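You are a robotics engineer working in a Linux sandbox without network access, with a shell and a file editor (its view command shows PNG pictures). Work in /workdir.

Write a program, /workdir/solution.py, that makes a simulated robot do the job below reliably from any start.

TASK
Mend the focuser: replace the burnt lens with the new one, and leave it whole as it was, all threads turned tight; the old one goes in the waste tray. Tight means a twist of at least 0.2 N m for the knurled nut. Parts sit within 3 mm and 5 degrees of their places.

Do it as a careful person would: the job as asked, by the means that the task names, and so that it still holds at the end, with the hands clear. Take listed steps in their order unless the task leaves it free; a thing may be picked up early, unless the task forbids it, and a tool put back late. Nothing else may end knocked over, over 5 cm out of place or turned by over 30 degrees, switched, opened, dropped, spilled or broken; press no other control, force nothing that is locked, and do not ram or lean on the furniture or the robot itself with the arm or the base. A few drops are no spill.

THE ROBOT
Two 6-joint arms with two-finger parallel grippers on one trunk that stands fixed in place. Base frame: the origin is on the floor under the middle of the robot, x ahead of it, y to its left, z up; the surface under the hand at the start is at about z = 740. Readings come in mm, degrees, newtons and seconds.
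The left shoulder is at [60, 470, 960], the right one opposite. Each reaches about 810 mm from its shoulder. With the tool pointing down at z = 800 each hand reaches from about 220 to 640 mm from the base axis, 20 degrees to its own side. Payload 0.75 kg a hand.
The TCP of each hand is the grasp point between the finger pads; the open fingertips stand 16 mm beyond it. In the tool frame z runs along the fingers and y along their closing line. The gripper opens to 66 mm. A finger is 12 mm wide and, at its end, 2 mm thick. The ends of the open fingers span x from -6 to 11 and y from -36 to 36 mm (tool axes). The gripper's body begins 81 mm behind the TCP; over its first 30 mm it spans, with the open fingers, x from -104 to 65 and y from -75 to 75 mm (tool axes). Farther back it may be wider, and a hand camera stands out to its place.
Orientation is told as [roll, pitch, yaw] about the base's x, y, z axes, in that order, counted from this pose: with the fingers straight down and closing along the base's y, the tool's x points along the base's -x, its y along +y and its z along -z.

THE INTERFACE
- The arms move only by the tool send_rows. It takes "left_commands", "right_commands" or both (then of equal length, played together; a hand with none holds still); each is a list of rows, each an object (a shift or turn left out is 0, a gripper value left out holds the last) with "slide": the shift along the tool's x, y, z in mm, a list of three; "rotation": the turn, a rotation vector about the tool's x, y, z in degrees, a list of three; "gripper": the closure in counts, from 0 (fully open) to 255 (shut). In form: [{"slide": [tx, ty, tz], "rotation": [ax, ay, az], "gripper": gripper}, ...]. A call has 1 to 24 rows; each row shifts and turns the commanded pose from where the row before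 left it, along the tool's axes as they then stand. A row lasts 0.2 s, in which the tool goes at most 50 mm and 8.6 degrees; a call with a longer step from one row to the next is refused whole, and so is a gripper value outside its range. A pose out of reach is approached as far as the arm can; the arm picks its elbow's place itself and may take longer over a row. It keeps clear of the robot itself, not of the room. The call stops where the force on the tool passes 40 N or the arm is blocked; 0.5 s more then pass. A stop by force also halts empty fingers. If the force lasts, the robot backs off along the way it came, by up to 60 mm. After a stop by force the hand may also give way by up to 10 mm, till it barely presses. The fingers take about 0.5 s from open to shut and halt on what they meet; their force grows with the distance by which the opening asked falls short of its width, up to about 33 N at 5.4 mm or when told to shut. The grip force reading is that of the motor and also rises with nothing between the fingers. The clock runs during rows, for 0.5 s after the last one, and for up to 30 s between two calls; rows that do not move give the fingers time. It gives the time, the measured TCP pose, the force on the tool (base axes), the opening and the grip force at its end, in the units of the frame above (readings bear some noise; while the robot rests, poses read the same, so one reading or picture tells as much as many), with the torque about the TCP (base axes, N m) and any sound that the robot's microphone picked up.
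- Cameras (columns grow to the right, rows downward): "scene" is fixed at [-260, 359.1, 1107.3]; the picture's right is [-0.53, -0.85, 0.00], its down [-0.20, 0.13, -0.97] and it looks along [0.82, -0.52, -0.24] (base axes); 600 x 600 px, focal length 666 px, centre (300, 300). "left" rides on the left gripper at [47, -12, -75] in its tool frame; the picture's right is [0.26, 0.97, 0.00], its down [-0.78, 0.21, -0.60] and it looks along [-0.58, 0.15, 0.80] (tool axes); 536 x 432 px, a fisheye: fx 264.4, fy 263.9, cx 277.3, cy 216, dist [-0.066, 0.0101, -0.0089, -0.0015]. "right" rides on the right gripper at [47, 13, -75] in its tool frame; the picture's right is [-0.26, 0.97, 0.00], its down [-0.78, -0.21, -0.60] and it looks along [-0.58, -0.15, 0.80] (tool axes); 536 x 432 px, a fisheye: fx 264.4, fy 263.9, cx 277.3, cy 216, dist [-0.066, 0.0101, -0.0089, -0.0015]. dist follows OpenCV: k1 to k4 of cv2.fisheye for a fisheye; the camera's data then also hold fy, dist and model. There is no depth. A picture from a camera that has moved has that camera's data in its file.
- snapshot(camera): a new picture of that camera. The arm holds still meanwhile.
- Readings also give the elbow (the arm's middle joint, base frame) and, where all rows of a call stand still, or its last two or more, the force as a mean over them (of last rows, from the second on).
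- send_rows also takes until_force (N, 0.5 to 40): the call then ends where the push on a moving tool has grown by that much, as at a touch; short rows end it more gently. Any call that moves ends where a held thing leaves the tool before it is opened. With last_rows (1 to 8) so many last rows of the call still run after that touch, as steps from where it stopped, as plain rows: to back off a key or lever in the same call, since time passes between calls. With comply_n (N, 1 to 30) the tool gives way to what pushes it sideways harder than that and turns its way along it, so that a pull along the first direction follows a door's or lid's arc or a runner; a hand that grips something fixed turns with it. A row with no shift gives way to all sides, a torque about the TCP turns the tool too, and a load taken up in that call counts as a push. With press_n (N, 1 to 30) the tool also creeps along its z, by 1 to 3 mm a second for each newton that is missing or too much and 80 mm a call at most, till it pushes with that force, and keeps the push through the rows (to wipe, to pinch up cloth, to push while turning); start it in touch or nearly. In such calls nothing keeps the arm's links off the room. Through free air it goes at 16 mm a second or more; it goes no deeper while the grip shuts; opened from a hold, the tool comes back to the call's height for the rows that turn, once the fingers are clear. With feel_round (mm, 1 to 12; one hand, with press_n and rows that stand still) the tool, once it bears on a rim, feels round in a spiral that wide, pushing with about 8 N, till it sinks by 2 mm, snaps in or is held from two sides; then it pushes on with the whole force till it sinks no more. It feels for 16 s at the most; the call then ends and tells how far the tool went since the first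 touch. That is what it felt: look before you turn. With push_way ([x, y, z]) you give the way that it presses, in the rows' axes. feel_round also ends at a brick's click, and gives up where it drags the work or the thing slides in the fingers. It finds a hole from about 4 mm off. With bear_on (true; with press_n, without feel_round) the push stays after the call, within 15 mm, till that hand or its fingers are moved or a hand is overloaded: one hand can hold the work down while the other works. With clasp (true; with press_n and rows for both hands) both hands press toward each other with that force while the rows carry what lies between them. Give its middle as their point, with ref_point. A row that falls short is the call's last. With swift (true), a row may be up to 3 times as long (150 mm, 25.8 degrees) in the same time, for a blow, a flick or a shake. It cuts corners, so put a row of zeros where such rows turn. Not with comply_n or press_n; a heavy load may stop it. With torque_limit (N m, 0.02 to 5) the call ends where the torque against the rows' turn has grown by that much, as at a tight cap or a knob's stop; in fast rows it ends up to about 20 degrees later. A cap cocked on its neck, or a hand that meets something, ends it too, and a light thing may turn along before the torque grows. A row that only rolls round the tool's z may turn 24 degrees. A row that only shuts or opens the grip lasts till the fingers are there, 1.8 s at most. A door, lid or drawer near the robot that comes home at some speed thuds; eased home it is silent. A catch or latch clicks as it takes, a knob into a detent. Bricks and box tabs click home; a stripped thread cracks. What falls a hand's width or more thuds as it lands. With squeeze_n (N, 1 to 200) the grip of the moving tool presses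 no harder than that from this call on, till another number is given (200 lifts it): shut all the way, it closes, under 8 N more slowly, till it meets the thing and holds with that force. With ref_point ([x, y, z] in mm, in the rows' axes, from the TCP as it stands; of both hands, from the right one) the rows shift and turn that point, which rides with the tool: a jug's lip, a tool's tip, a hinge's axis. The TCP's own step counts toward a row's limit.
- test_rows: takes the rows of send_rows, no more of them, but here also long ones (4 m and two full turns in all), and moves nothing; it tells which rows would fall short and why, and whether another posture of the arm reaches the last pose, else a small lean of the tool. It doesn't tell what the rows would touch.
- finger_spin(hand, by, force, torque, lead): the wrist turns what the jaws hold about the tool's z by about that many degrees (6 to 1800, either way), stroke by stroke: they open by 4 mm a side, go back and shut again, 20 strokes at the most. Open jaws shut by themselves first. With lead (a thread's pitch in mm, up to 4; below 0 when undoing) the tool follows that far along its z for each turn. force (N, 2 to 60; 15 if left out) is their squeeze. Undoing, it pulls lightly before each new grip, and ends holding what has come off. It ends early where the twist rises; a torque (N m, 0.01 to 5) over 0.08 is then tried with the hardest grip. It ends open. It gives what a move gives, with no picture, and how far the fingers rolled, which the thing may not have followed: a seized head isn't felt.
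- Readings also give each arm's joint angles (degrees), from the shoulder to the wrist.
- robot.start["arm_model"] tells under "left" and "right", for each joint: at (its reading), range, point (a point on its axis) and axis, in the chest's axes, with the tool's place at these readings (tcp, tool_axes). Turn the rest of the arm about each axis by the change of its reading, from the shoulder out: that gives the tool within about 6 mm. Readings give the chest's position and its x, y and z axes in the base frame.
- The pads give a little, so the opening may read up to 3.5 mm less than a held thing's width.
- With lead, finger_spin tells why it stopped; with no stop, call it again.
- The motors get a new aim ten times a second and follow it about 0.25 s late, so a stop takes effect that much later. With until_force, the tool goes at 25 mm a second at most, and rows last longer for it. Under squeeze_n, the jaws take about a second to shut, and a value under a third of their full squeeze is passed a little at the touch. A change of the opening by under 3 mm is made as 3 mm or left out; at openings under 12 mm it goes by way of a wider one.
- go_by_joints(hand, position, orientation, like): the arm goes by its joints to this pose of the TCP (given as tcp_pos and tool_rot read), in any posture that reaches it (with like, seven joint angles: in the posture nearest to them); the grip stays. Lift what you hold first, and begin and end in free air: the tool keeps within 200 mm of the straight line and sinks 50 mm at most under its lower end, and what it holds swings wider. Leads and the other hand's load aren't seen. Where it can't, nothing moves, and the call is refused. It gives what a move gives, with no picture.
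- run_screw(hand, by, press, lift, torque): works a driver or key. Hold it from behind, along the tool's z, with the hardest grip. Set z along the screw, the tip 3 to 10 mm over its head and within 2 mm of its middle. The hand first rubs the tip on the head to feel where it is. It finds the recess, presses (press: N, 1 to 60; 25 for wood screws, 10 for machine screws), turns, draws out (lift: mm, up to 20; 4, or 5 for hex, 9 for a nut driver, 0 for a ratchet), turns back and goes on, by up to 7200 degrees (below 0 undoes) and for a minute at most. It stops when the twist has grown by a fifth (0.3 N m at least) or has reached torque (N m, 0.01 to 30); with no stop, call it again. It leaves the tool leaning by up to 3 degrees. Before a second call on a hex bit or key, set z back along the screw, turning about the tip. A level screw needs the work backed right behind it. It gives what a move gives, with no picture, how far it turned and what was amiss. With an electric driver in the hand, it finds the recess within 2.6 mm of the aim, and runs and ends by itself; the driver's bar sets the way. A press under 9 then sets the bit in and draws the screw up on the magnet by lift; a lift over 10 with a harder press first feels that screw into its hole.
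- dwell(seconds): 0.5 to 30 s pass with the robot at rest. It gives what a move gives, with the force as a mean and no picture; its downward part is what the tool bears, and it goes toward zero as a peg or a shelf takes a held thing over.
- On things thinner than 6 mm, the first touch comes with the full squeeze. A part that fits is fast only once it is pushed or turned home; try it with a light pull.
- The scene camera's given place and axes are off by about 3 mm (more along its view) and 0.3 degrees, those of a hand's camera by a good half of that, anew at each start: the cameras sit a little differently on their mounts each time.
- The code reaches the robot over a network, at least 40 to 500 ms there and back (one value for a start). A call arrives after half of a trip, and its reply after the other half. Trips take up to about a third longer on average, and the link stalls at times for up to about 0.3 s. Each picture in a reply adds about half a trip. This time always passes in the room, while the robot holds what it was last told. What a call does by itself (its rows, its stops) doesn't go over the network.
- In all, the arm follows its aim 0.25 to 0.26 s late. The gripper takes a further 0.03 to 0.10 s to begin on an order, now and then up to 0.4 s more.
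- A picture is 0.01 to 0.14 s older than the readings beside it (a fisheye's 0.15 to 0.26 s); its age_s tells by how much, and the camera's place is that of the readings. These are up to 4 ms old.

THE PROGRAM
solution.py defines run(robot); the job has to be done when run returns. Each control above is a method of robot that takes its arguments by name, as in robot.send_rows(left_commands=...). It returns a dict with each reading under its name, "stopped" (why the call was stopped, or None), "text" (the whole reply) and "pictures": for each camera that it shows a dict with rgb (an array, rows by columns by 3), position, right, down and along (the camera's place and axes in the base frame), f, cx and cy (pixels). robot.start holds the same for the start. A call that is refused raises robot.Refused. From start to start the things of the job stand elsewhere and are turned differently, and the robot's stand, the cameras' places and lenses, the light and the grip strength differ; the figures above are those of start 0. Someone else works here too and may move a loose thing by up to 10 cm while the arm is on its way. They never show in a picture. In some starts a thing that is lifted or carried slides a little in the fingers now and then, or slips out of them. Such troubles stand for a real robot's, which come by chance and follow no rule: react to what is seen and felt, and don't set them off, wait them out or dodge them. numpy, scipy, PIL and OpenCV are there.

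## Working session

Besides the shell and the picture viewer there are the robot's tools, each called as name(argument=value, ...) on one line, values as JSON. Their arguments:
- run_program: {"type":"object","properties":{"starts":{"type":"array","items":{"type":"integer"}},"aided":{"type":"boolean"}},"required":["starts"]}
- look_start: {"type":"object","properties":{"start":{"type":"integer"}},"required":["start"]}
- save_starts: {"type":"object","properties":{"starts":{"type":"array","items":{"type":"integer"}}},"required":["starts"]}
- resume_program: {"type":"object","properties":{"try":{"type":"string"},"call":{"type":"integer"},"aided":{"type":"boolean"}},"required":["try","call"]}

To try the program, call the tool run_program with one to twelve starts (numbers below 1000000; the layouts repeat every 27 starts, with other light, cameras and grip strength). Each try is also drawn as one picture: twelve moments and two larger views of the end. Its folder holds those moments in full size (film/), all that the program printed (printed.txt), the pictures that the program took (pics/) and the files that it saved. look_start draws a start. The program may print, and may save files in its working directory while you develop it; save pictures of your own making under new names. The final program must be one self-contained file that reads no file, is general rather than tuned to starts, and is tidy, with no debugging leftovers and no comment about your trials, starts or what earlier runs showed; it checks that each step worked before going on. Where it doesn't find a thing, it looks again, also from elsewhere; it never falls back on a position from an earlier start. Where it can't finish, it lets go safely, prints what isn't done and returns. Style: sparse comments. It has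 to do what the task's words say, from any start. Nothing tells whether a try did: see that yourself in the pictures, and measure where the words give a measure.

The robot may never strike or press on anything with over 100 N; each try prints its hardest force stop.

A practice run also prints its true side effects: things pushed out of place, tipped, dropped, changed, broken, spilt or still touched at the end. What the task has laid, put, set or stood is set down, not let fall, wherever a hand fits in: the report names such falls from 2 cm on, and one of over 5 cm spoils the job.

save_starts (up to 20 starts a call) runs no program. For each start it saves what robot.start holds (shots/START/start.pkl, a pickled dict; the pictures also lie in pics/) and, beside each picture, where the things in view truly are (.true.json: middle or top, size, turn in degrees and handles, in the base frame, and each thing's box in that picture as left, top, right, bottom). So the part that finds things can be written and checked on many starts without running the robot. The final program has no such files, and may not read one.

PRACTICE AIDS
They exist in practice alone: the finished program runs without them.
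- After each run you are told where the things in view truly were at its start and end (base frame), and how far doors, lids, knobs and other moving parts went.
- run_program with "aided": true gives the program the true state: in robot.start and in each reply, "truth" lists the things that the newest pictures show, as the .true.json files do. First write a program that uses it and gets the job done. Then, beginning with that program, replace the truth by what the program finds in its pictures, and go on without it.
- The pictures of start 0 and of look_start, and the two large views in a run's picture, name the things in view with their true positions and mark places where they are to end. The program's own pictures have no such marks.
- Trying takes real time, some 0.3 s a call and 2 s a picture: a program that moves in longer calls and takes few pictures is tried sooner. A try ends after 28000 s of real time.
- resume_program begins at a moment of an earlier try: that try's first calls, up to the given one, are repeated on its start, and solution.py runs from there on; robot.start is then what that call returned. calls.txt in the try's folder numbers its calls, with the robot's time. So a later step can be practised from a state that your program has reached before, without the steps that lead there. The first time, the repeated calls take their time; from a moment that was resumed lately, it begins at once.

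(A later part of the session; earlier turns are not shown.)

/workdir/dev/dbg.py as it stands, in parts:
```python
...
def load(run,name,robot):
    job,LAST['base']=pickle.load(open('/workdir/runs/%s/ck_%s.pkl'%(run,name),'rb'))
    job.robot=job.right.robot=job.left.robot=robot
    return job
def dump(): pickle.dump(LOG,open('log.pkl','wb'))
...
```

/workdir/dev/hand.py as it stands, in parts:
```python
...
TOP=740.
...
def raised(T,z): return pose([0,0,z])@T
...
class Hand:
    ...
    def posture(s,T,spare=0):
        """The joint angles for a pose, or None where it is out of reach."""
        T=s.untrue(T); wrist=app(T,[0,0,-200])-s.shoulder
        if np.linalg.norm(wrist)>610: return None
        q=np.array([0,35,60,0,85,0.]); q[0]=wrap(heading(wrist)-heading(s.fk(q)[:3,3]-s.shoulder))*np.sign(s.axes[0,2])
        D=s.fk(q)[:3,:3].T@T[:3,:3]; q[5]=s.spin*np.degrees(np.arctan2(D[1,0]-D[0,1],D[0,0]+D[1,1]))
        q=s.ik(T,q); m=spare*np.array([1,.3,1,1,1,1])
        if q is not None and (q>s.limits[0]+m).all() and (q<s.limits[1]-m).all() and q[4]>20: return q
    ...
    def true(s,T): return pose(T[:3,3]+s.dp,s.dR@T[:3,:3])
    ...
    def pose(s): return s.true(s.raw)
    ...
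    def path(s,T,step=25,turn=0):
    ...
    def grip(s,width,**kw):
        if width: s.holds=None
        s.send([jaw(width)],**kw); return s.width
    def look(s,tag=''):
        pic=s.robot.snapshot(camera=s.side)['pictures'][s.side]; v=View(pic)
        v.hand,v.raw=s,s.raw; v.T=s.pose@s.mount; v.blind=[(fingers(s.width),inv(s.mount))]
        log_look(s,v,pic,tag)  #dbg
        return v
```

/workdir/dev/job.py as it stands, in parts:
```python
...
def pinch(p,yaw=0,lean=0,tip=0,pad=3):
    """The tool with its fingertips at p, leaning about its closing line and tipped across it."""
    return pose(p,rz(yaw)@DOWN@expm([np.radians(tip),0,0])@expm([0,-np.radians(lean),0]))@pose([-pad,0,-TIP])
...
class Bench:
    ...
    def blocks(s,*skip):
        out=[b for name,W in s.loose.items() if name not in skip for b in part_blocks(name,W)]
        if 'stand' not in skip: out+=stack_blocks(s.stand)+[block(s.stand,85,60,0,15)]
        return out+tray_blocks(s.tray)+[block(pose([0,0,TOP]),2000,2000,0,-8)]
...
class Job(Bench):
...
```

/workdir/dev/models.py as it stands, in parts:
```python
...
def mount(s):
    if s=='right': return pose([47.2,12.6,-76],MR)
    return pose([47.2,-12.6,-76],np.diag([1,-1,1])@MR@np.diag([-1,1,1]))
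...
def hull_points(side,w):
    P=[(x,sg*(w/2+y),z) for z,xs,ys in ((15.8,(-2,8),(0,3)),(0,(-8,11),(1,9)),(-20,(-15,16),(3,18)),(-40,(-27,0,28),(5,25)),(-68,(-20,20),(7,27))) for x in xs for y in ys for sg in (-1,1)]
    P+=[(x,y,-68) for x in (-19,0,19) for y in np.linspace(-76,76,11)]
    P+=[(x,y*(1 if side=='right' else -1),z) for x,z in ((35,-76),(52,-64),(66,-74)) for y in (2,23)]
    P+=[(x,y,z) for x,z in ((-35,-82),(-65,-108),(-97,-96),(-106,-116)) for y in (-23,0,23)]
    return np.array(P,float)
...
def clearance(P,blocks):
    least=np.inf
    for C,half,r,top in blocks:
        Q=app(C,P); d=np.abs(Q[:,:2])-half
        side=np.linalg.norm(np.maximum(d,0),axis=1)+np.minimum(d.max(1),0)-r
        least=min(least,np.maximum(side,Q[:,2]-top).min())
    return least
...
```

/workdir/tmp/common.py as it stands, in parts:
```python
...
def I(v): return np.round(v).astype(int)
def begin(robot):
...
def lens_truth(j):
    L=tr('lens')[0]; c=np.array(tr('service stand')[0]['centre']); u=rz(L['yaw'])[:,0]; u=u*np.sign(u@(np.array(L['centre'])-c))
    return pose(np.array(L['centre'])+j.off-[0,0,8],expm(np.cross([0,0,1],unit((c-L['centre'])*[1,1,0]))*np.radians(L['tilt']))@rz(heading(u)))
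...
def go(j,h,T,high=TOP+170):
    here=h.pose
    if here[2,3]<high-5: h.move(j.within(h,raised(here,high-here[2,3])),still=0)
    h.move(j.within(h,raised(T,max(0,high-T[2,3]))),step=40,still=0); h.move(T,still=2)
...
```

run_program(starts=[25,21,5,9,15,16,17], aided=true)

```text
start 25: the program ran to its end; ended at 557 s after 41 calls; force stops 0; side effects: none; picture: runs/037_start25/film.png
truly, at the start (base frame, mm): service stand middle [408.0, -119.0, 799.0], turned -63.0 degrees; collimator middle [409.0, -118.0, 768.0], turned -63.0 degrees; spacer block middle [408.0, -119.0, 787.0], turned -63.0 degrees; lens middle [470.0, -163.0, 753.0], turned -74.0 degrees; cover glass middle [407.0, -119.0, 822.0], turned -63.0 degrees; nozzle plate middle [406.0, -120.0, 846.0], turned -63.0 degrees; knurled nut middle [385.0, -79.0, 849.0], turned -63.0 degrees; knurled nut middle [427.0, -161.0, 849.0], turned -63.0 degrees; burnt lens middle [407.0, -119.0, 806.0], turned -63.0 degrees; waste tray top [458.0, 160.0, 744.0], turned -59.0 degrees; waste tray middle [458.0, 160.0, 755.0], turned -59.0 degrees; cylinder barrel middle [245.0, 390.0, 765.0], turned -81.0 degrees
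truly, at the end (base frame, mm): service stand middle [404.0, -116.0, 797.0], turned -61.0 degrees; collimator middle [404.0, -116.0, 766.0], turned -62.0 degrees; spacer block middle [404.0, -116.0, 785.0], turned -62.0 degrees; lens middle [497.0, -182.0, 755.0], turned -149.0 degrees; cover glass middle [404.0, -116.0, 820.0], turned -62.0 degrees; nozzle plate middle [403.0, -116.0, 843.0], turned -62.0 degrees; knurled nut middle [382.0, -76.0, 847.0], turned -61.0 degrees; knurled nut middle [426.0, -156.0, 847.0], turned -61.0 degrees; burnt lens middle [404.0, -116.0, 804.0], turned -62.0 degrees; waste tray top [458.0, 160.0, 744.0], turned -59.0 degrees; cylinder barrel middle [245.0, 390.0, 765.0], turned -81.0 degrees; waste tray middle [458.0, 160.0, 755.0], turned -59.0 degrees; leaflet middle [795.0, -28.0, 873.0], turned -87.0 degrees
begin S410,-118 y-62 z2 t[0 2] L[68 34 2] y-11 top27 t6
untouched S410,-118 y-62 z2 t[0 2] L[68 34 2] y-11 top27 t6
0 [0 2 0] S408,-116 y-62 z2 t[0 3] L[76 38 1] y-4 top27 t6
1 [0 2 0] S407,-117 y-62 z2 t[0 2] L[83 41 1] y-3 top27 t6
2 [-1  2  1] S406,-115 y-61 z2 t[0 3] L[88 41 1] y-5 top27 t6
3 [-2  2  4] S405,-115 y-61 z2 t[0 2] L[92 41 2] y-7 top27 t6
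4 [-2  3  3] S405,-114 y-61 z2 t[0 2] L[96 40 2] y-9 top27 t6
5 [2 6 0] S404,-115 y-60 z0 t[0 1] L[103 49  8] y-86 top32 t21
6 [3 6 0] S404,-116 y-61 z0 t[0 0] L[103 49  7] y-86 top31 t19
7 [2 4 1] S404,-116 y-61 z0 t[0 0] L[103 49  7] y-87 top31 t19
after S404,-116 y-61 z0 t[0 0] L[103 49  7] y-87 top31 t19

start 21: the program ran to its end; ended at 560 s after 47 calls; force stops 0; side effects: none; picture: runs/037_start21/film.png
truly, at the start (base frame, mm): service stand middle [535.0, -231.0, 800.0], turned -74.0 degrees; collimator middle [533.0, -231.0, 769.0], turned -74.0 degrees; spacer block middle [534.0, -231.0, 788.0], turned -74.0 degrees; lens middle [495.0, -298.0, 754.0], turned -104.0 degrees; cover glass middle [536.0, -230.0, 823.0], turned -74.0 degrees; nozzle plate middle [538.0, -230.0, 846.0], turned -74.0 degrees; knurled nut middle [525.0, -186.0, 850.0], turned -74.0 degrees; knurled nut middle [551.0, -274.0, 850.0], turned -74.0 degrees; burnt lens middle [535.0, -230.0, 807.0], turned -74.0 degrees; waste tray top [505.0, -17.0, 744.0], turned 167.0 degrees; waste tray middle [505.0, -17.0, 755.0], turned 167.0 degrees; cylinder barrel middle [295.0, 240.0, 765.0], turned -81.0 degrees; leaflet middle [770.0, -58.0, 873.0], turned -93.0 degrees
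truly, at the end (base frame, mm): service stand middle [535.0, -224.0, 799.0], turned -73.0 degrees; collimator middle [534.0, -224.0, 768.0], turned -73.0 degrees; spacer block middle [535.0, -224.0, 787.0], turned -73.0 degrees; lens middle [497.0, -327.0, 754.0], turned -107.0 degrees; cover glass middle [536.0, -224.0, 822.0], turned -73.0 degrees; nozzle plate middle [537.0, -224.0, 845.0], turned -73.0 degrees; knurled nut middle [523.0, -179.0, 849.0], turned -72.0 degrees; knurled nut middle [551.0, -267.0, 849.0], turned -72.0 degrees; burnt lens middle [535.0, -224.0, 806.0], turned -73.0 degrees; waste tray top [505.0, -17.0, 744.0], turned 167.0 degrees; waste tray middle [505.0, -17.0, 755.0], turned 167.0 degrees; leaflet middle [770.0, -58.0, 873.0], turned -93.0 degrees; cylinder barrel middle [295.0, 240.0, 765.0], turned -81.0 degrees
begin S531,-231 y-74 z3 t[ 0 -4] L[ 54 -54  0] y-29 top29 t6
untouched S531,-231 y-74 z3 t[ 0 -4] L[ 54 -54  0] y-29 top29 t6
0 [4 4 1] S532,-226 y-73 z2 t[ 0 -3] L[ 60 -56  2] y-28 top28 t6
1 [ 5  5 -2] S533,-224 y-73 z2 t[ 0 -2] L[ 66 -57  2] y-28 top28 t6
2 [ 3  4 -4] S532,-224 y-73 z2 t[ 0 -2] L[ 69 -62  2] y-33 top28 t6
3 [ 0  2 -3] S532,-224 y-73 z2 t[ 0 -2] L[ 72 -64  2] y-35 top28 t6
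4 [-1  2 -2] S532,-226 y-72 z2 t[ 0 -2] L[ 76 -65  1] y-36 top28 t6
5 [ 0  2 -1] S532,-226 y-72 z2 t[ 0 -2] L[ 78 -68  1] y-36 top28 t6
6 [-1  2 -3] S532,-226 y-72 z2 t[ 0 -2] L[ 83 -66  1] y-34 top28 t6
7 [ 1  2 -4] S533,-226 y-72 z2 t[ 0 -2] L[ 87 -66  1] y-34 top29 t6
after S533,-224 y-73 z2 t[ 0 -2] L[ 87 -65  2] y-33 top29 t6

start 5: the program crashed; ended at 54 s after 13 calls; force stops 0; side effects: none; picture: runs/037_start5/film.png
truly, at the start (base frame, mm): service stand middle [545.0, -122.0, 801.0], turned -77.0 degrees; collimator middle [544.0, -123.0, 770.0], turned -77.0 degrees; spacer block middle [545.0, -123.0, 789.0], turned -77.0 degrees; lens middle [519.0, -185.0, 756.0], turned -114.0 degrees; cover glass middle [546.0, -121.0, 824.0], turned -77.0 degrees; nozzle plate middle [547.0, -120.0, 848.0], turned -77.0 degrees; knurled nut middle [536.0, -76.0, 850.0], turned -77.0 degrees; knurled nut middle [558.0, -165.0, 852.0], turned -77.0 degrees; burnt lens middle [545.0, -122.0, 808.0], turned -77.0 degrees; waste tray top [560.0, 330.0, 744.0], turned -90.0 degrees; cylinder barrel middle [295.0, 390.0, 765.0], turned -81.0 degrees; waste tray middle [560.0, 330.0, 755.0], turned -90.0 degrees
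truly, at the end (base frame, mm): service stand middle [545.0, -122.0, 801.0], turned -77.0 degrees; collimator middle [544.0, -123.0, 770.0], turned -77.0 degrees; spacer block middle [545.0, -123.0, 789.0], turned -77.0 degrees; lens middle [519.0, -185.0, 756.0], turned -114.0 degrees; cover glass middle [546.0, -121.0, 824.0], turned -77.0 degrees; nozzle plate middle [547.0, -120.0, 848.0], turned -77.0 degrees; knurled nut middle [536.0, -76.0, 850.0], turned -77.0 degrees; knurled nut middle [558.0, -165.0, 852.0], turned -77.0 degrees; burnt lens middle [545.0, -122.0, 808.0], turned -77.0 degrees; waste tray top [560.0, 330.0, 744.0], turned -90.0 degrees; cylinder barrel middle [295.0, 390.0, 765.0], turned -81.0 degrees; leaflet middle [811.0, 2.0, 873.0], turned -72.0 degrees; waste tray middle [560.0, 330.0, 755.0], turned -90.0 degrees
begin S543,-124 y-76 z4 t[ 2 -3] L[ 54 -38  1] y-37 top32 t8
untouched S543,-124 y-76 z4 t[ 2 -3] L[ 54 -38  1] y-37 top32 t8
Traceback (most recent call last):
  File "solution.py", line 7, in run
    j.hold_stand(h,j.holds_for(h,j.stand)[1]); h.relax()
    ~~~~~~~~~~~~^^^^^^^^^^^^^^^^^^^^^^^^^^^^^
  File "/workdir/dev/job.py", line 339, in hold_stand
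    h.grip(66); s.visit_stand(h,pose([0,0,45])@g)
                ~~~~~~~~~~~~~^^^^^^^^^^^^^^^^^^^^
  File "/workdir/dev/job.py", line 175, in visit_stand
    s.travel(h,s.within(h,s.stand@T)); v=h.look()
    ~~~~~~~~^^^^^^^^^^^^^^^^^^^^^^^^^
  File "/workdir/dev/job.py", line 62, in travel
    if T[2,3]<high-5: h.move(s.within(h,raised(T,high-T[2,3])),step=40,still=0)
                      ~~~~~~^^^^^^^^^^^^^^^^^^^^^^^^^^^^^^^^^^^^^^^^^^^^^^^^^^^
  File "/workdir/dev/hand.py", line 109, in move
    if qs is None: raise Trouble('a place is out of reach')
                   ^^^^^^^^^^^^^^^^^^^^^^^^^^^^^^^^^^^^^^^^
hand.Trouble: a place is out of reach

start 9: the program ran to its end; ended at 562 s after 46 calls; force stops 0; side effects: none; picture: runs/037_start9/film.png
truly, at the start (base frame, mm): service stand middle [465.0, -44.0, 797.0], turned -138.0 degrees; collimator middle [465.0, -44.0, 766.0], turned -138.0 degrees; spacer block middle [465.0, -44.0, 785.0], turned -138.0 degrees; lens middle [383.0, -102.0, 751.0], turned -96.0 degrees; cover glass middle [466.0, -44.0, 820.0], turned -138.0 degrees; nozzle plate middle [466.0, -44.0, 844.0], turned -138.0 degrees; knurled nut middle [500.0, -13.0, 847.0], turned -138.0 degrees; knurled nut middle [432.0, -75.0, 848.0], turned -138.0 degrees; burnt lens middle [466.0, -44.0, 804.0], turned -138.0 degrees; waste tray top [501.0, 202.0, 744.0], turned -20.0 degrees; waste tray middle [501.0, 202.0, 755.0], turned -20.0 degrees
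truly, at the end (base frame, mm): service stand middle [471.0, -48.0, 797.0], turned -138.0 degrees; collimator middle [471.0, -48.0, 766.0], turned -138.0 degrees; spacer block middle [471.0, -48.0, 785.0], turned -138.0 degrees; lens middle [386.0, -106.0, 757.0], turned -89.0 degrees; cover glass middle [471.0, -48.0, 820.0], turned -138.0 degrees; nozzle plate middle [471.0, -48.0, 843.0], turned -138.0 degrees; knurled nut middle [506.0, -17.0, 847.0], turned -138.0 degrees; knurled nut middle [437.0, -79.0, 847.0], turned -138.0 degrees; burnt lens middle [471.0, -48.0, 804.0], turned -138.0 degrees; waste tray top [501.0, 202.0, 744.0], turned -20.0 degrees; cylinder barrel middle [245.0, 490.0, 765.0], turned -81.0 degrees; waste tray middle [501.0, 202.0, 755.0], turned -20.0 degrees; leaflet middle [816.0, 33.0, 873.0], turned -89.0 degrees
begin S465,-44 y-137 z0 t[ 1 -1] L[100 -12  2] y41 top23 t5
untouched S465,-44 y-137 z0 t[ 1 -1] L[100 -12  2] y41 top23 t5
0 [ 5  1 -7] S472,-48 y-138 z0 t[0 0] L[101 -15 10] y48 top38 t13
1 [ 5  1 -6] S472,-48 y-137 z0 t[0 0] L[101 -15 10] y47 top38 t13
2 [ 4  1 -6] S472,-48 y-137 z0 t[0 0] L[102 -14  9] y47 top38 t13
3 [ 3  0 -6] S472,-48 y-137 z0 t[0 0] L[102 -14 10] y47 top38 t13
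4 [ 3  0 -5] S471,-48 y-137 z0 t[0 0] L[101 -13  9] y47 top38 t13
5 [ 2  0 -6] S471,-48 y-137 z0 t[0 0] L[102 -14  9] y48 top38 t13
6 [ 3  0 -6] S471,-48 y-137 z0 t[0 0] L[102 -14  9] y48 top38 t13
7 [ 3  0 -6] S471,-48 y-137 z0 t[0 0] L[102 -14  9] y48 top38 t13
after S471,-48 y-137 z0 t[0 0] L[102 -14  9] y48 top38 t13

start 15: the program ran to its end; ended at 559 s after 46 calls; force stops 0; side effects: none; picture: runs/037_start15/film.png
truly, at the start (base frame, mm): service stand middle [496.0, -287.0, 797.0], turned -86.0 degrees; collimator middle [497.0, -287.0, 766.0], turned -86.0 degrees; spacer block middle [496.0, -287.0, 785.0], turned -86.0 degrees; lens middle [566.0, -350.0, 751.0], turned -75.0 degrees; cover glass middle [496.0, -287.0, 820.0], turned -86.0 degrees; nozzle plate middle [496.0, -287.0, 844.0], turned -86.0 degrees; knurled nut middle [492.0, -241.0, 847.0], turned -86.0 degrees; knurled nut middle [499.0, -333.0, 847.0], turned -86.0 degrees; burnt lens middle [496.0, -287.0, 804.0], turned -86.0 degrees; waste tray top [569.0, 13.0, 744.0], turned -95.0 degrees; cylinder barrel middle [345.0, 240.0, 765.0], turned -81.0 degrees; waste tray middle [569.0, 13.0, 755.0], turned -95.0 degrees
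truly, at the end (base frame, mm): service stand middle [497.0, -285.0, 803.0], turned -84.0 degrees; collimator middle [499.0, -286.0, 772.0], turned -84.0 degrees; spacer block middle [497.0, -285.0, 791.0], turned -84.0 degrees; lens middle [572.0, -354.0, 748.0], turned -94.0 degrees; cover glass middle [495.0, -285.0, 826.0], turned -84.0 degrees; nozzle plate middle [493.0, -284.0, 849.0], turned -84.0 degrees; knurled nut middle [488.0, -238.0, 851.0], turned -84.0 degrees; knurled nut middle [498.0, -330.0, 854.0], turned -84.0 degrees; burnt lens middle [496.0, -285.0, 810.0], turned -84.0 degrees; waste tray top [569.0, 13.0, 744.0], turned -95.0 degrees; cylinder barrel middle [345.0, 240.0, 765.0], turned -81.0 degrees; waste tray middle [569.0, 13.0, 755.0], turned -95.0 degrees; leaflet middle [842.0, -161.0, 873.0], turned -71.0 degrees
begin S497,-287 y-86 z0 t[0 1] L[68 65 2] y11 top24 t6
untouched S497,-287 y-86 z0 t[0 1] L[68 65 2] y11 top24 t6
0 [0 2 0] S497,-287 y-84 z1 t[0 2] L[74 64 2] y-9 top27 t6
1 [-1  1  0] S497,-287 y-84 z1 t[0 2] L[75 64 2] y-9 top27 t6
2 [0 0 0] S497,-287 y-84 z1 t[-1 2] L[75 64 3] y-9 top27 t6
3 [-2  0  0] S497,-287 y-84 z1 t[0 2] L[75 64 3] y-9 top27 t6
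4 [-3  0 -8] S500,-286 y-83 z4 t[0 5] L[75 64 -4] y-11 top27 t7
5 [-2  2 -4] S500,-286 y-84 z6 t[2 4] L[ 75 63 -13] y-9 top16 t0
6 [-2  1 -3] S501,-287 y-84 z6 t[2 4] L[ 74 64 -13] y-9 top16 t0
7 [-1  2 -2] S501,-286 y-84 z6 t[2 4] L[ 75 64 -13] y-9 top16 t0
after S501,-286 y-84 z6 t[2 4] L[ 75 64 -13] y-9 top16 t0

start 16: the program ran to its end; ended at 566 s after 42 calls; force stops 0; side effects: none; picture: runs/037_start16/film.png
truly, at the start (base frame, mm): service stand middle [427.0, -105.0, 797.0], turned -12.0 degrees; collimator middle [427.0, -105.0, 766.0], turned -12.0 degrees; spacer block middle [427.0, -105.0, 785.0], turned -12.0 degrees; lens middle [522.0, -95.0, 749.0], turned -58.0 degrees; cover glass middle [427.0, -105.0, 820.0], turned -12.0 degrees; nozzle plate middle [427.0, -105.0, 843.0], turned -12.0 degrees; knurled nut middle [382.0, -96.0, 847.0], turned -12.0 degrees; knurled nut middle [472.0, -114.0, 847.0], turned -12.0 degrees; burnt lens middle [427.0, -105.0, 804.0], turned -12.0 degrees; waste tray top [521.0, 115.0, 744.0], turned 125.0 degrees; waste tray middle [521.0, 115.0, 755.0], turned 125.0 degrees; cylinder barrel middle [245.0, 390.0, 765.0], turned -81.0 degrees
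truly, at the end (base frame, mm): service stand middle [426.0, -105.0, 797.0], turned -11.0 degrees; collimator middle [425.0, -105.0, 766.0], turned -11.0 degrees; spacer block middle [425.0, -105.0, 785.0], turned -11.0 degrees; lens middle [521.0, -94.0, 749.0], turned -60.0 degrees; cover glass middle [425.0, -105.0, 820.0], turned -11.0 degrees; nozzle plate middle [425.0, -105.0, 843.0], turned -11.0 degrees; knurled nut middle [380.0, -96.0, 847.0], turned -11.0 degrees; knurled nut middle [471.0, -114.0, 847.0], turned -11.0 degrees; burnt lens middle [425.0, -105.0, 804.0], turned -11.0 degrees; waste tray top [521.0, 115.0, 744.0], turned 125.0 degrees; cylinder barrel middle [245.0, 390.0, 765.0], turned -81.0 degrees; waste tray middle [521.0, 115.0, 755.0], turned 125.0 degrees; leaflet middle [794.0, -49.0, 873.0], turned -88.0 degrees
begin S427,-105 y-11 z0 t[0 0] L[91 29 1] y-46 top19 t3
untouched S427,-105 y-11 z0 t[0 0] L[91 29 1] y-46 top19 t3
0 [0 0 2] S427,-106 y-11 z0 t[0 0] L[91 31 1] y-48 top19 t3
1 [1 1 1] S427,-106 y-11 z0 t[0 0] L[90 30 1] y-49 top20 t3
2 [-2 -1  3] S425,-105 y-10 z0 t[0 0] L[91 29 2] y-49 top22 t5
3 [0 0 2] S425,-105 y-11 z0 t[0 0] L[92 29 1] y-48 top19 t3
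4 [0 0 3] S425,-105 y-11 z0 t[0 0] L[92 29 1] y-48 top19 t3
5 [-1  0  2] S425,-105 y-11 z0 t[0 0] L[92 29 1] y-48 top19 t3
6 [0 0 2] S425,-105 y-11 z0 t[0 0] L[92 29 1] y-48 top19 t3
7 [1 1 3] S425,-105 y-11 z0 t[0 0] L[92 29 1] y-48 top19 t3
after S425,-105 y-11 z0 t[0 0] L[92 29 1] y-48 top19 t3

start 17: the program ran to its end; ended at 563 s after 46 calls; force stops 0; side effects: none; picture: runs/037_start17/film.png
truly, at the start (base frame, mm): service stand middle [517.0, -183.0, 797.0], turned -23.0 degrees; collimator middle [517.0, -183.0, 766.0], turned -23.0 degrees; spacer block middle [517.0, -183.0, 785.0], turned -23.0 degrees; lens middle [607.0, -190.0, 750.0], turned -68.0 degrees; cover glass middle [516.0, -183.0, 820.0], turned -23.0 degrees; nozzle plate middle [516.0, -183.0, 844.0], turned -23.0 degrees; knurled nut middle [474.0, -165.0, 847.0], turned -23.0 degrees; knurled nut middle [559.0, -201.0, 847.0], turned -23.0 degrees; burnt lens middle [516.0, -183.0, 804.0], turned -23.0 degrees; waste tray top [510.0, 180.0, 744.0], turned -90.0 degrees; cylinder barrel middle [245.0, 240.0, 765.0], turned -81.0 degrees; waste tray middle [510.0, 180.0, 755.0], turned -90.0 degrees
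truly, at the end (base frame, mm): service stand middle [514.0, -181.0, 797.0], turned -23.0 degrees; collimator middle [514.0, -181.0, 766.0], turned -23.0 degrees; spacer block middle [514.0, -181.0, 785.0], turned -23.0 degrees; lens middle [608.0, -187.0, 749.0], turned -69.0 degrees; cover glass middle [514.0, -181.0, 820.0], turned -23.0 degrees; nozzle plate middle [514.0, -181.0, 843.0], turned -23.0 degrees; knurled nut middle [471.0, -163.0, 847.0], turned -23.0 degrees; knurled nut middle [556.0, -199.0, 847.0], turned -23.0 degrees; burnt lens middle [514.0, -181.0, 804.0], turned -23.0 degrees; waste tray top [510.0, 180.0, 744.0], turned -90.0 degrees; leaflet middle [831.0, -129.0, 873.0], turned -84.0 degrees; cylinder barrel middle [245.0, 240.0, 765.0], turned -81.0 degrees; waste tray middle [510.0, 180.0, 755.0], turned -90.0 degrees
begin S517,-183 y-23 z0 t[0 0] L[86 29 1] y-44 top21 t5
untouched S517,-183 y-23 z0 t[0 0] L[86 29 1] y-44 top21 t5
0 [-3 -1  0] S512,-181 y-23 z0 t[0 0] L[90 32 2] y-45 top20 t4
1 [-3 -1  0] S513,-181 y-23 z0 t[0 0] L[89 31 2] y-45 top20 t4
2 [-3  0  0] S513,-181 y-23 z0 t[0 0] L[89 31 2] y-46 top20 t4
3 [-2  0  0] S513,-181 y-23 z0 t[0 0] L[90 32 1] y-45 top20 t3
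4 [-2  0  0] S513,-181 y-23 z0 t[0 0] L[90 32 2] y-45 top20 t3
5 [-2  0  0] S514,-181 y-23 z0 t[0 0] L[89 31 1] y-45 top20 t3
6 [-1  0 -1] S514,-181 y-23 z0 t[0 0] L[89 31 1] y-45 top20 t3
7 [-2  0  0] S514,-181 y-23 z0 t[0 0] L[89 31 1] y-45 top20 t3
after S514,-181 y-23 z0 t[0 0] L[89 31 1] y-45 top20 t3
```

```bash
cd /workdir; cat > solution.py <<'E'
import sys;sys.path[:0]=['/workdir/dev','/workdir/tmp']
from common import *
nan=np.nan
def run(robot):
  try:
    j,h=begin(robot); W=lens_truth(j); h.grip(66); n=0
    for way in range(0,360,30):
        for lean in (-45,-35,-25):
            T=pinch(W[:3,3]*[1,1,0]+[0,0,TOP+14]-rz(way)[:,0]*75,way,lean,pad=0)
            T=pinch(W[:3,3]*[1,1,0]+[0,0,TOP+14]-rz(way)[:,0]*75,way+180,lean,pad=0)
            if h.posture(T) is None or h.posture(raised(T,150)) is None: continue
            if clearance(app(T,hull_points('right',66)),j.blocks())<10: continue
            C=T@h.mount; print(way,lean,I(C[:3,3]-W[:3,3]),C[:3,2])
            try: go(j,h,T)
            except Trouble: continue
            h.look(); n+=1; break
        if n>2: break
    go(j,h,raised(h.pose,150))
  finally: dump()
E
python3 - <<'E'
import sys;sys.path[:0]=['/workdir/dev']
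from job import *
for lean in (-45,45):
    T=pinch([0,0,0],0,lean,pad=0); C=T@mount('right'); print(lean,T[:3,2],C[:3,3],C[:3,2], app(T,hull_points('right',66))[:,2].min())
E
```

```text
-45 [-0.71  0.   -0.71] [31.57 12.6  98.32] [-0.16 -0.15 -0.98] -1.3788582233137685
45 [ 0.71  0.   -0.71] [-98.32  12.6   31.57] [ 0.98 -0.15 -0.16] -5.621498910433052
```

```bash
cd /workdir; cat > solution.py <<'E'
import sys;sys.path[:0]=['/workdir/dev','/workdir/tmp']
from common import *
def run(robot):
  try:
    j,h=begin(robot); W=lens_truth(j); h.grip(66); n=0
    for way in range(-60,180,30):
        for lean in (45,35):
            T=pinch(W[:3,3]*[1,1,0]+[0,0,TOP+34]-rz(way)[:,0]*5,way,lean,pad=0)
            if h.posture(T) is None or h.posture(raised(T,150)) is None: continue
            if clearance(app(T,hull_points('right',66)),j.blocks())<7: continue
            C=T@h.mount; print(way,lean,I(C[:3,3]-W[:3,3]),C[:3,2])
            try: go(j,h,T)
            except Trouble: continue
            h.look(); n+=1; break
        if n>3: break
    go(j,h,raised(h.pose,150))
  finally: dump()
E
```

```text
(no output)
```

run_program(starts=[0,16], aided=true)

```text
start 0: the program ran to its end; ended at 29 s after 14 calls; force stops 0; side effects: none; picture: runs/038_start0/film.png
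truly, at the start (base frame, mm): service stand middle [530.0, -252.0, 805.0], turned -89.0 degrees; collimator middle [528.0, -254.0, 774.0], turned -89.0 degrees; spacer block middle [529.0, -253.0, 793.0], turned -89.0 degrees; lens middle [492.0, -330.0, 752.0], turned -43.0 degrees; cover glass middle [531.0, -250.0, 828.0], turned -89.0 degrees; nozzle plate middle [532.0, -248.0, 852.0], turned -89.0 degrees; knurled nut middle [531.0, -202.0, 851.0], turned -89.0 degrees; knurled nut middle [533.0, -293.0, 859.0], turned -89.0 degrees; burnt lens middle [530.0, -251.0, 812.0], turned -89.0 degrees; waste tray top [397.0, 6.0, 744.0], turned 107.0 degrees; waste tray middle [397.0, 6.0, 755.0], turned 107.0 degrees; cylinder barrel middle [245.0, 290.0, 765.0], turned -81.0 degrees
truly, at the end (base frame, mm): service stand middle [530.0, -252.0, 805.0], turned -89.0 degrees; collimator middle [528.0, -254.0, 774.0], turned -89.0 degrees; spacer block middle [529.0, -253.0, 793.0], turned -89.0 degrees; lens middle [492.0, -330.0, 752.0], turned -43.0 degrees; cover glass middle [531.0, -250.0, 828.0], turned -89.0 degrees; nozzle plate middle [532.0, -248.0, 852.0], turned -89.0 degrees; knurled nut middle [531.0, -202.0, 851.0], turned -89.0 degrees; knurled nut middle [533.0, -293.0, 859.0], turned -89.0 degrees; burnt lens middle [530.0, -251.0, 812.0], turned -89.0 degrees; waste tray top [397.0, 6.0, 744.0], turned 107.0 degrees; cylinder barrel middle [245.0, 290.0, 765.0], turned -81.0 degrees; waste tray middle [397.0, 6.0, 755.0], turned 107.0 degrees
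begin S527,-256 y-88 z8 t[ 5 -3] L[ 73 -36 -12] y45 top24 t10

start 16: the program ran to its end; ended at 27 s after 14 calls; force stops 0; side effects: none; picture: runs/038_start16/film.png
truly, at the start (base frame, mm): service stand middle [427.0, -105.0, 797.0], turned -12.0 degrees; collimator middle [427.0, -105.0, 766.0], turned -12.0 degrees; spacer block middle [427.0, -105.0, 785.0], turned -12.0 degrees; lens middle [522.0, -95.0, 749.0], turned -58.0 degrees; cover glass middle [427.0, -105.0, 820.0], turned -12.0 degrees; nozzle plate middle [427.0, -105.0, 843.0], turned -12.0 degrees; knurled nut middle [382.0, -96.0, 847.0], turned -12.0 degrees; knurled nut middle [472.0, -114.0, 847.0], turned -12.0 degrees; burnt lens middle [427.0, -105.0, 804.0], turned -12.0 degrees; waste tray top [521.0, 115.0, 744.0], turned 125.0 degrees; waste tray middle [521.0, 115.0, 755.0], turned 125.0 degrees; cylinder barrel middle [245.0, 390.0, 765.0], turned -81.0 degrees
truly, at the end (base frame, mm): service stand middle [427.0, -105.0, 797.0], turned -12.0 degrees; collimator middle [427.0, -105.0, 766.0], turned -12.0 degrees; spacer block middle [427.0, -105.0, 785.0], turned -12.0 degrees; lens middle [522.0, -95.0, 749.0], turned -58.0 degrees; cover glass middle [427.0, -105.0, 820.0], turned -12.0 degrees; nozzle plate middle [427.0, -105.0, 843.0], turned -12.0 degrees; knurled nut middle [382.0, -96.0, 847.0], turned -12.0 degrees; knurled nut middle [472.0, -115.0, 847.0], turned -12.0 degrees; burnt lens middle [427.0, -105.0, 804.0], turned -12.0 degrees; waste tray top [521.0, 115.0, 744.0], turned 125.0 degrees; cylinder barrel middle [245.0, 390.0, 765.0], turned -81.0 degrees; waste tray middle [521.0, 115.0, 755.0], turned 125.0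 degrees
begin S427,-105 y-11 z0 t[0 0] L[91 29 1] y-46 top19 t3
```

```bash
cd /workdir; cat > tmp/off.py <<'E'
import sys;sys.path[:0]=['/workdir/dev','/workdir/tmp']
from job import *
import json
class R: pass
def offline(n):
    r=R(); r.start=pickle.load(open('/workdir/shots/%d/start.pkl'%n,'rb')); j=Job(r)
    T={t['name']:t for t in json.load(open('/workdir/shots/%d/pics/000_scene.true.json'%n))['things'] if 'centre' in t}
    P=lambda n:pose(T[n]['centre'][:2]+[740],rz(T[n]['yaw']))
    j.stand=P('service stand'); j.tray=P('waste tray'); return j,P('lens') if 'lens' in T else None
E
python3 - <<'E'
import sys;sys.path[:0]=['/workdir/tmp']
from off import *
for n in (0,16):
  j,W=offline(n); h=j.right
  for way in range(-90,271,30):
    out=[]
    for lean in (45,35,25):
        T=pinch(W[:3,3]*[1,1,0]+[0,0,TOP+34]-rz(way)[:,0]*5,way,lean,pad=0); q=h.posture(T)
        out.append((q is not None and q.round().astype(int).tolist(),round(clearance(app(T,hull_points('right',66)),j.blocks()))))
    print(n,way,out)
E
```

```text
0 -90 [([35, 53, 71, -36, 86, 137], -25), ([32, 47, 77, -30, 78, 134], -25), ([29, 42, 82, -23, 69, 130], -19)]
0 -60 [([38, 42, 95, -52, 63, 131], -15), ([34, 38, 97, -43, 57, 122], -18), ([30, 35, 97, -32, 53, 111], -18)]
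0 -30 [([36, 32, 116, -79, 41, 133], 6), ([33, 30, 113, -61, 35, 114], -3), ([28, 29, 110, -40, 34, 90], -8)]
0 0 [([27, 27, 130, -132, 26, 155], 13), (False, 14), (False, 16)]
0 30 [([12, 26, 131, 147, 24, -163], 13), (False, 14), (False, 16)]
0 60 [([1, 31, 119, 86, 38, -136], 13), ([4, 28, 116, 66, 31, -113], 14), ([8, 28, 112, 40, 31, -85], 16)]
0 90 [([-2, 39, 100, 56, 59, -130], 13), ([2, 36, 100, 46, 53, -120], 14), ([6, 34, 100, 34, 49, -107], 16)]
0 120 [([0, 51, 76, 38, 82, -135], 5), ([3, 45, 81, 32, 74, -132], 5), ([7, 41, 85, 25, 66, -126], 2)]
0 150 [([6, 63, 49, 26, 105, -146], -9), ([8, 55, 61, 21, 92, -147], -11), ([10, 48, 72, 16, 80, -145], -8)]
0 180 [(False, -19), ([14, 62, 46, 8, 105, -166], -23), ([15, 52, 62, 6, 89, -167], -15)]
0 210 [(False, -25), ([21, 63, 44, -6, 107, 171], -20), ([20, 53, 61, -4, 90, 171], -14)]
0 240 [([28, 66, 44, -23, 109, 149], -24), ([27, 57, 58, -18, 96, 150], -15), ([25, 49, 69, -14, 83, 149], -18)]
0 270 [([35, 53, 71, -36, 86, 137], -25), ([32, 47, 77, -30, 78, 134], -25), ([29, 42, 82, -23, 69, 130], -19)]
16 -90 [(False, 13), (False, 10), (False, 1)]
16 -60 [(False, -9), (False, -11), (False, -10)]
16 -30 [([54, 60, 56, -49, 68, 106], -22), ([51, 58, 55, -38, 66, 97], -18), ([48, 58, 52, -27, 67, 88], -15)]
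16 0 [([51, 46, 85, -67, 37, 103], -24), ([48, 46, 79, -44, 38, 80], -17), ([46, 48, 71, -25, 45, 61], -15)]
16 30 [(False, -24), (False, -14), ([41, 44, 80, -9, 32, 17], -14)]
16 60 [(False, -19), ([34, 42, 87, 40, 23, -60], -15), ([35, 45, 78, 18, 36, -37], -21)]
16 90 [([25, 51, 76, 59, 48, -104], -13), ([28, 50, 72, 42, 49, -88], -10), ([31, 51, 65, 27, 53, -73], -5)]
16 120 [(False, 8), ([27, 66, 39, 36, 80, -101], 6), ([30, 64, 39, 26, 78, -96], 0)]
16 150 [(False, 13), (False, 14), (False, 16)]
16 180 [(False, 13), (False, 14), (False, 16)]
16 210 [(False, 13), (False, 14), (False, 16)]
16 240 [(False, 13), (False, 14), (False, 16)]
16 270 [(False, 13), (False, 10), (False, 1)]
```

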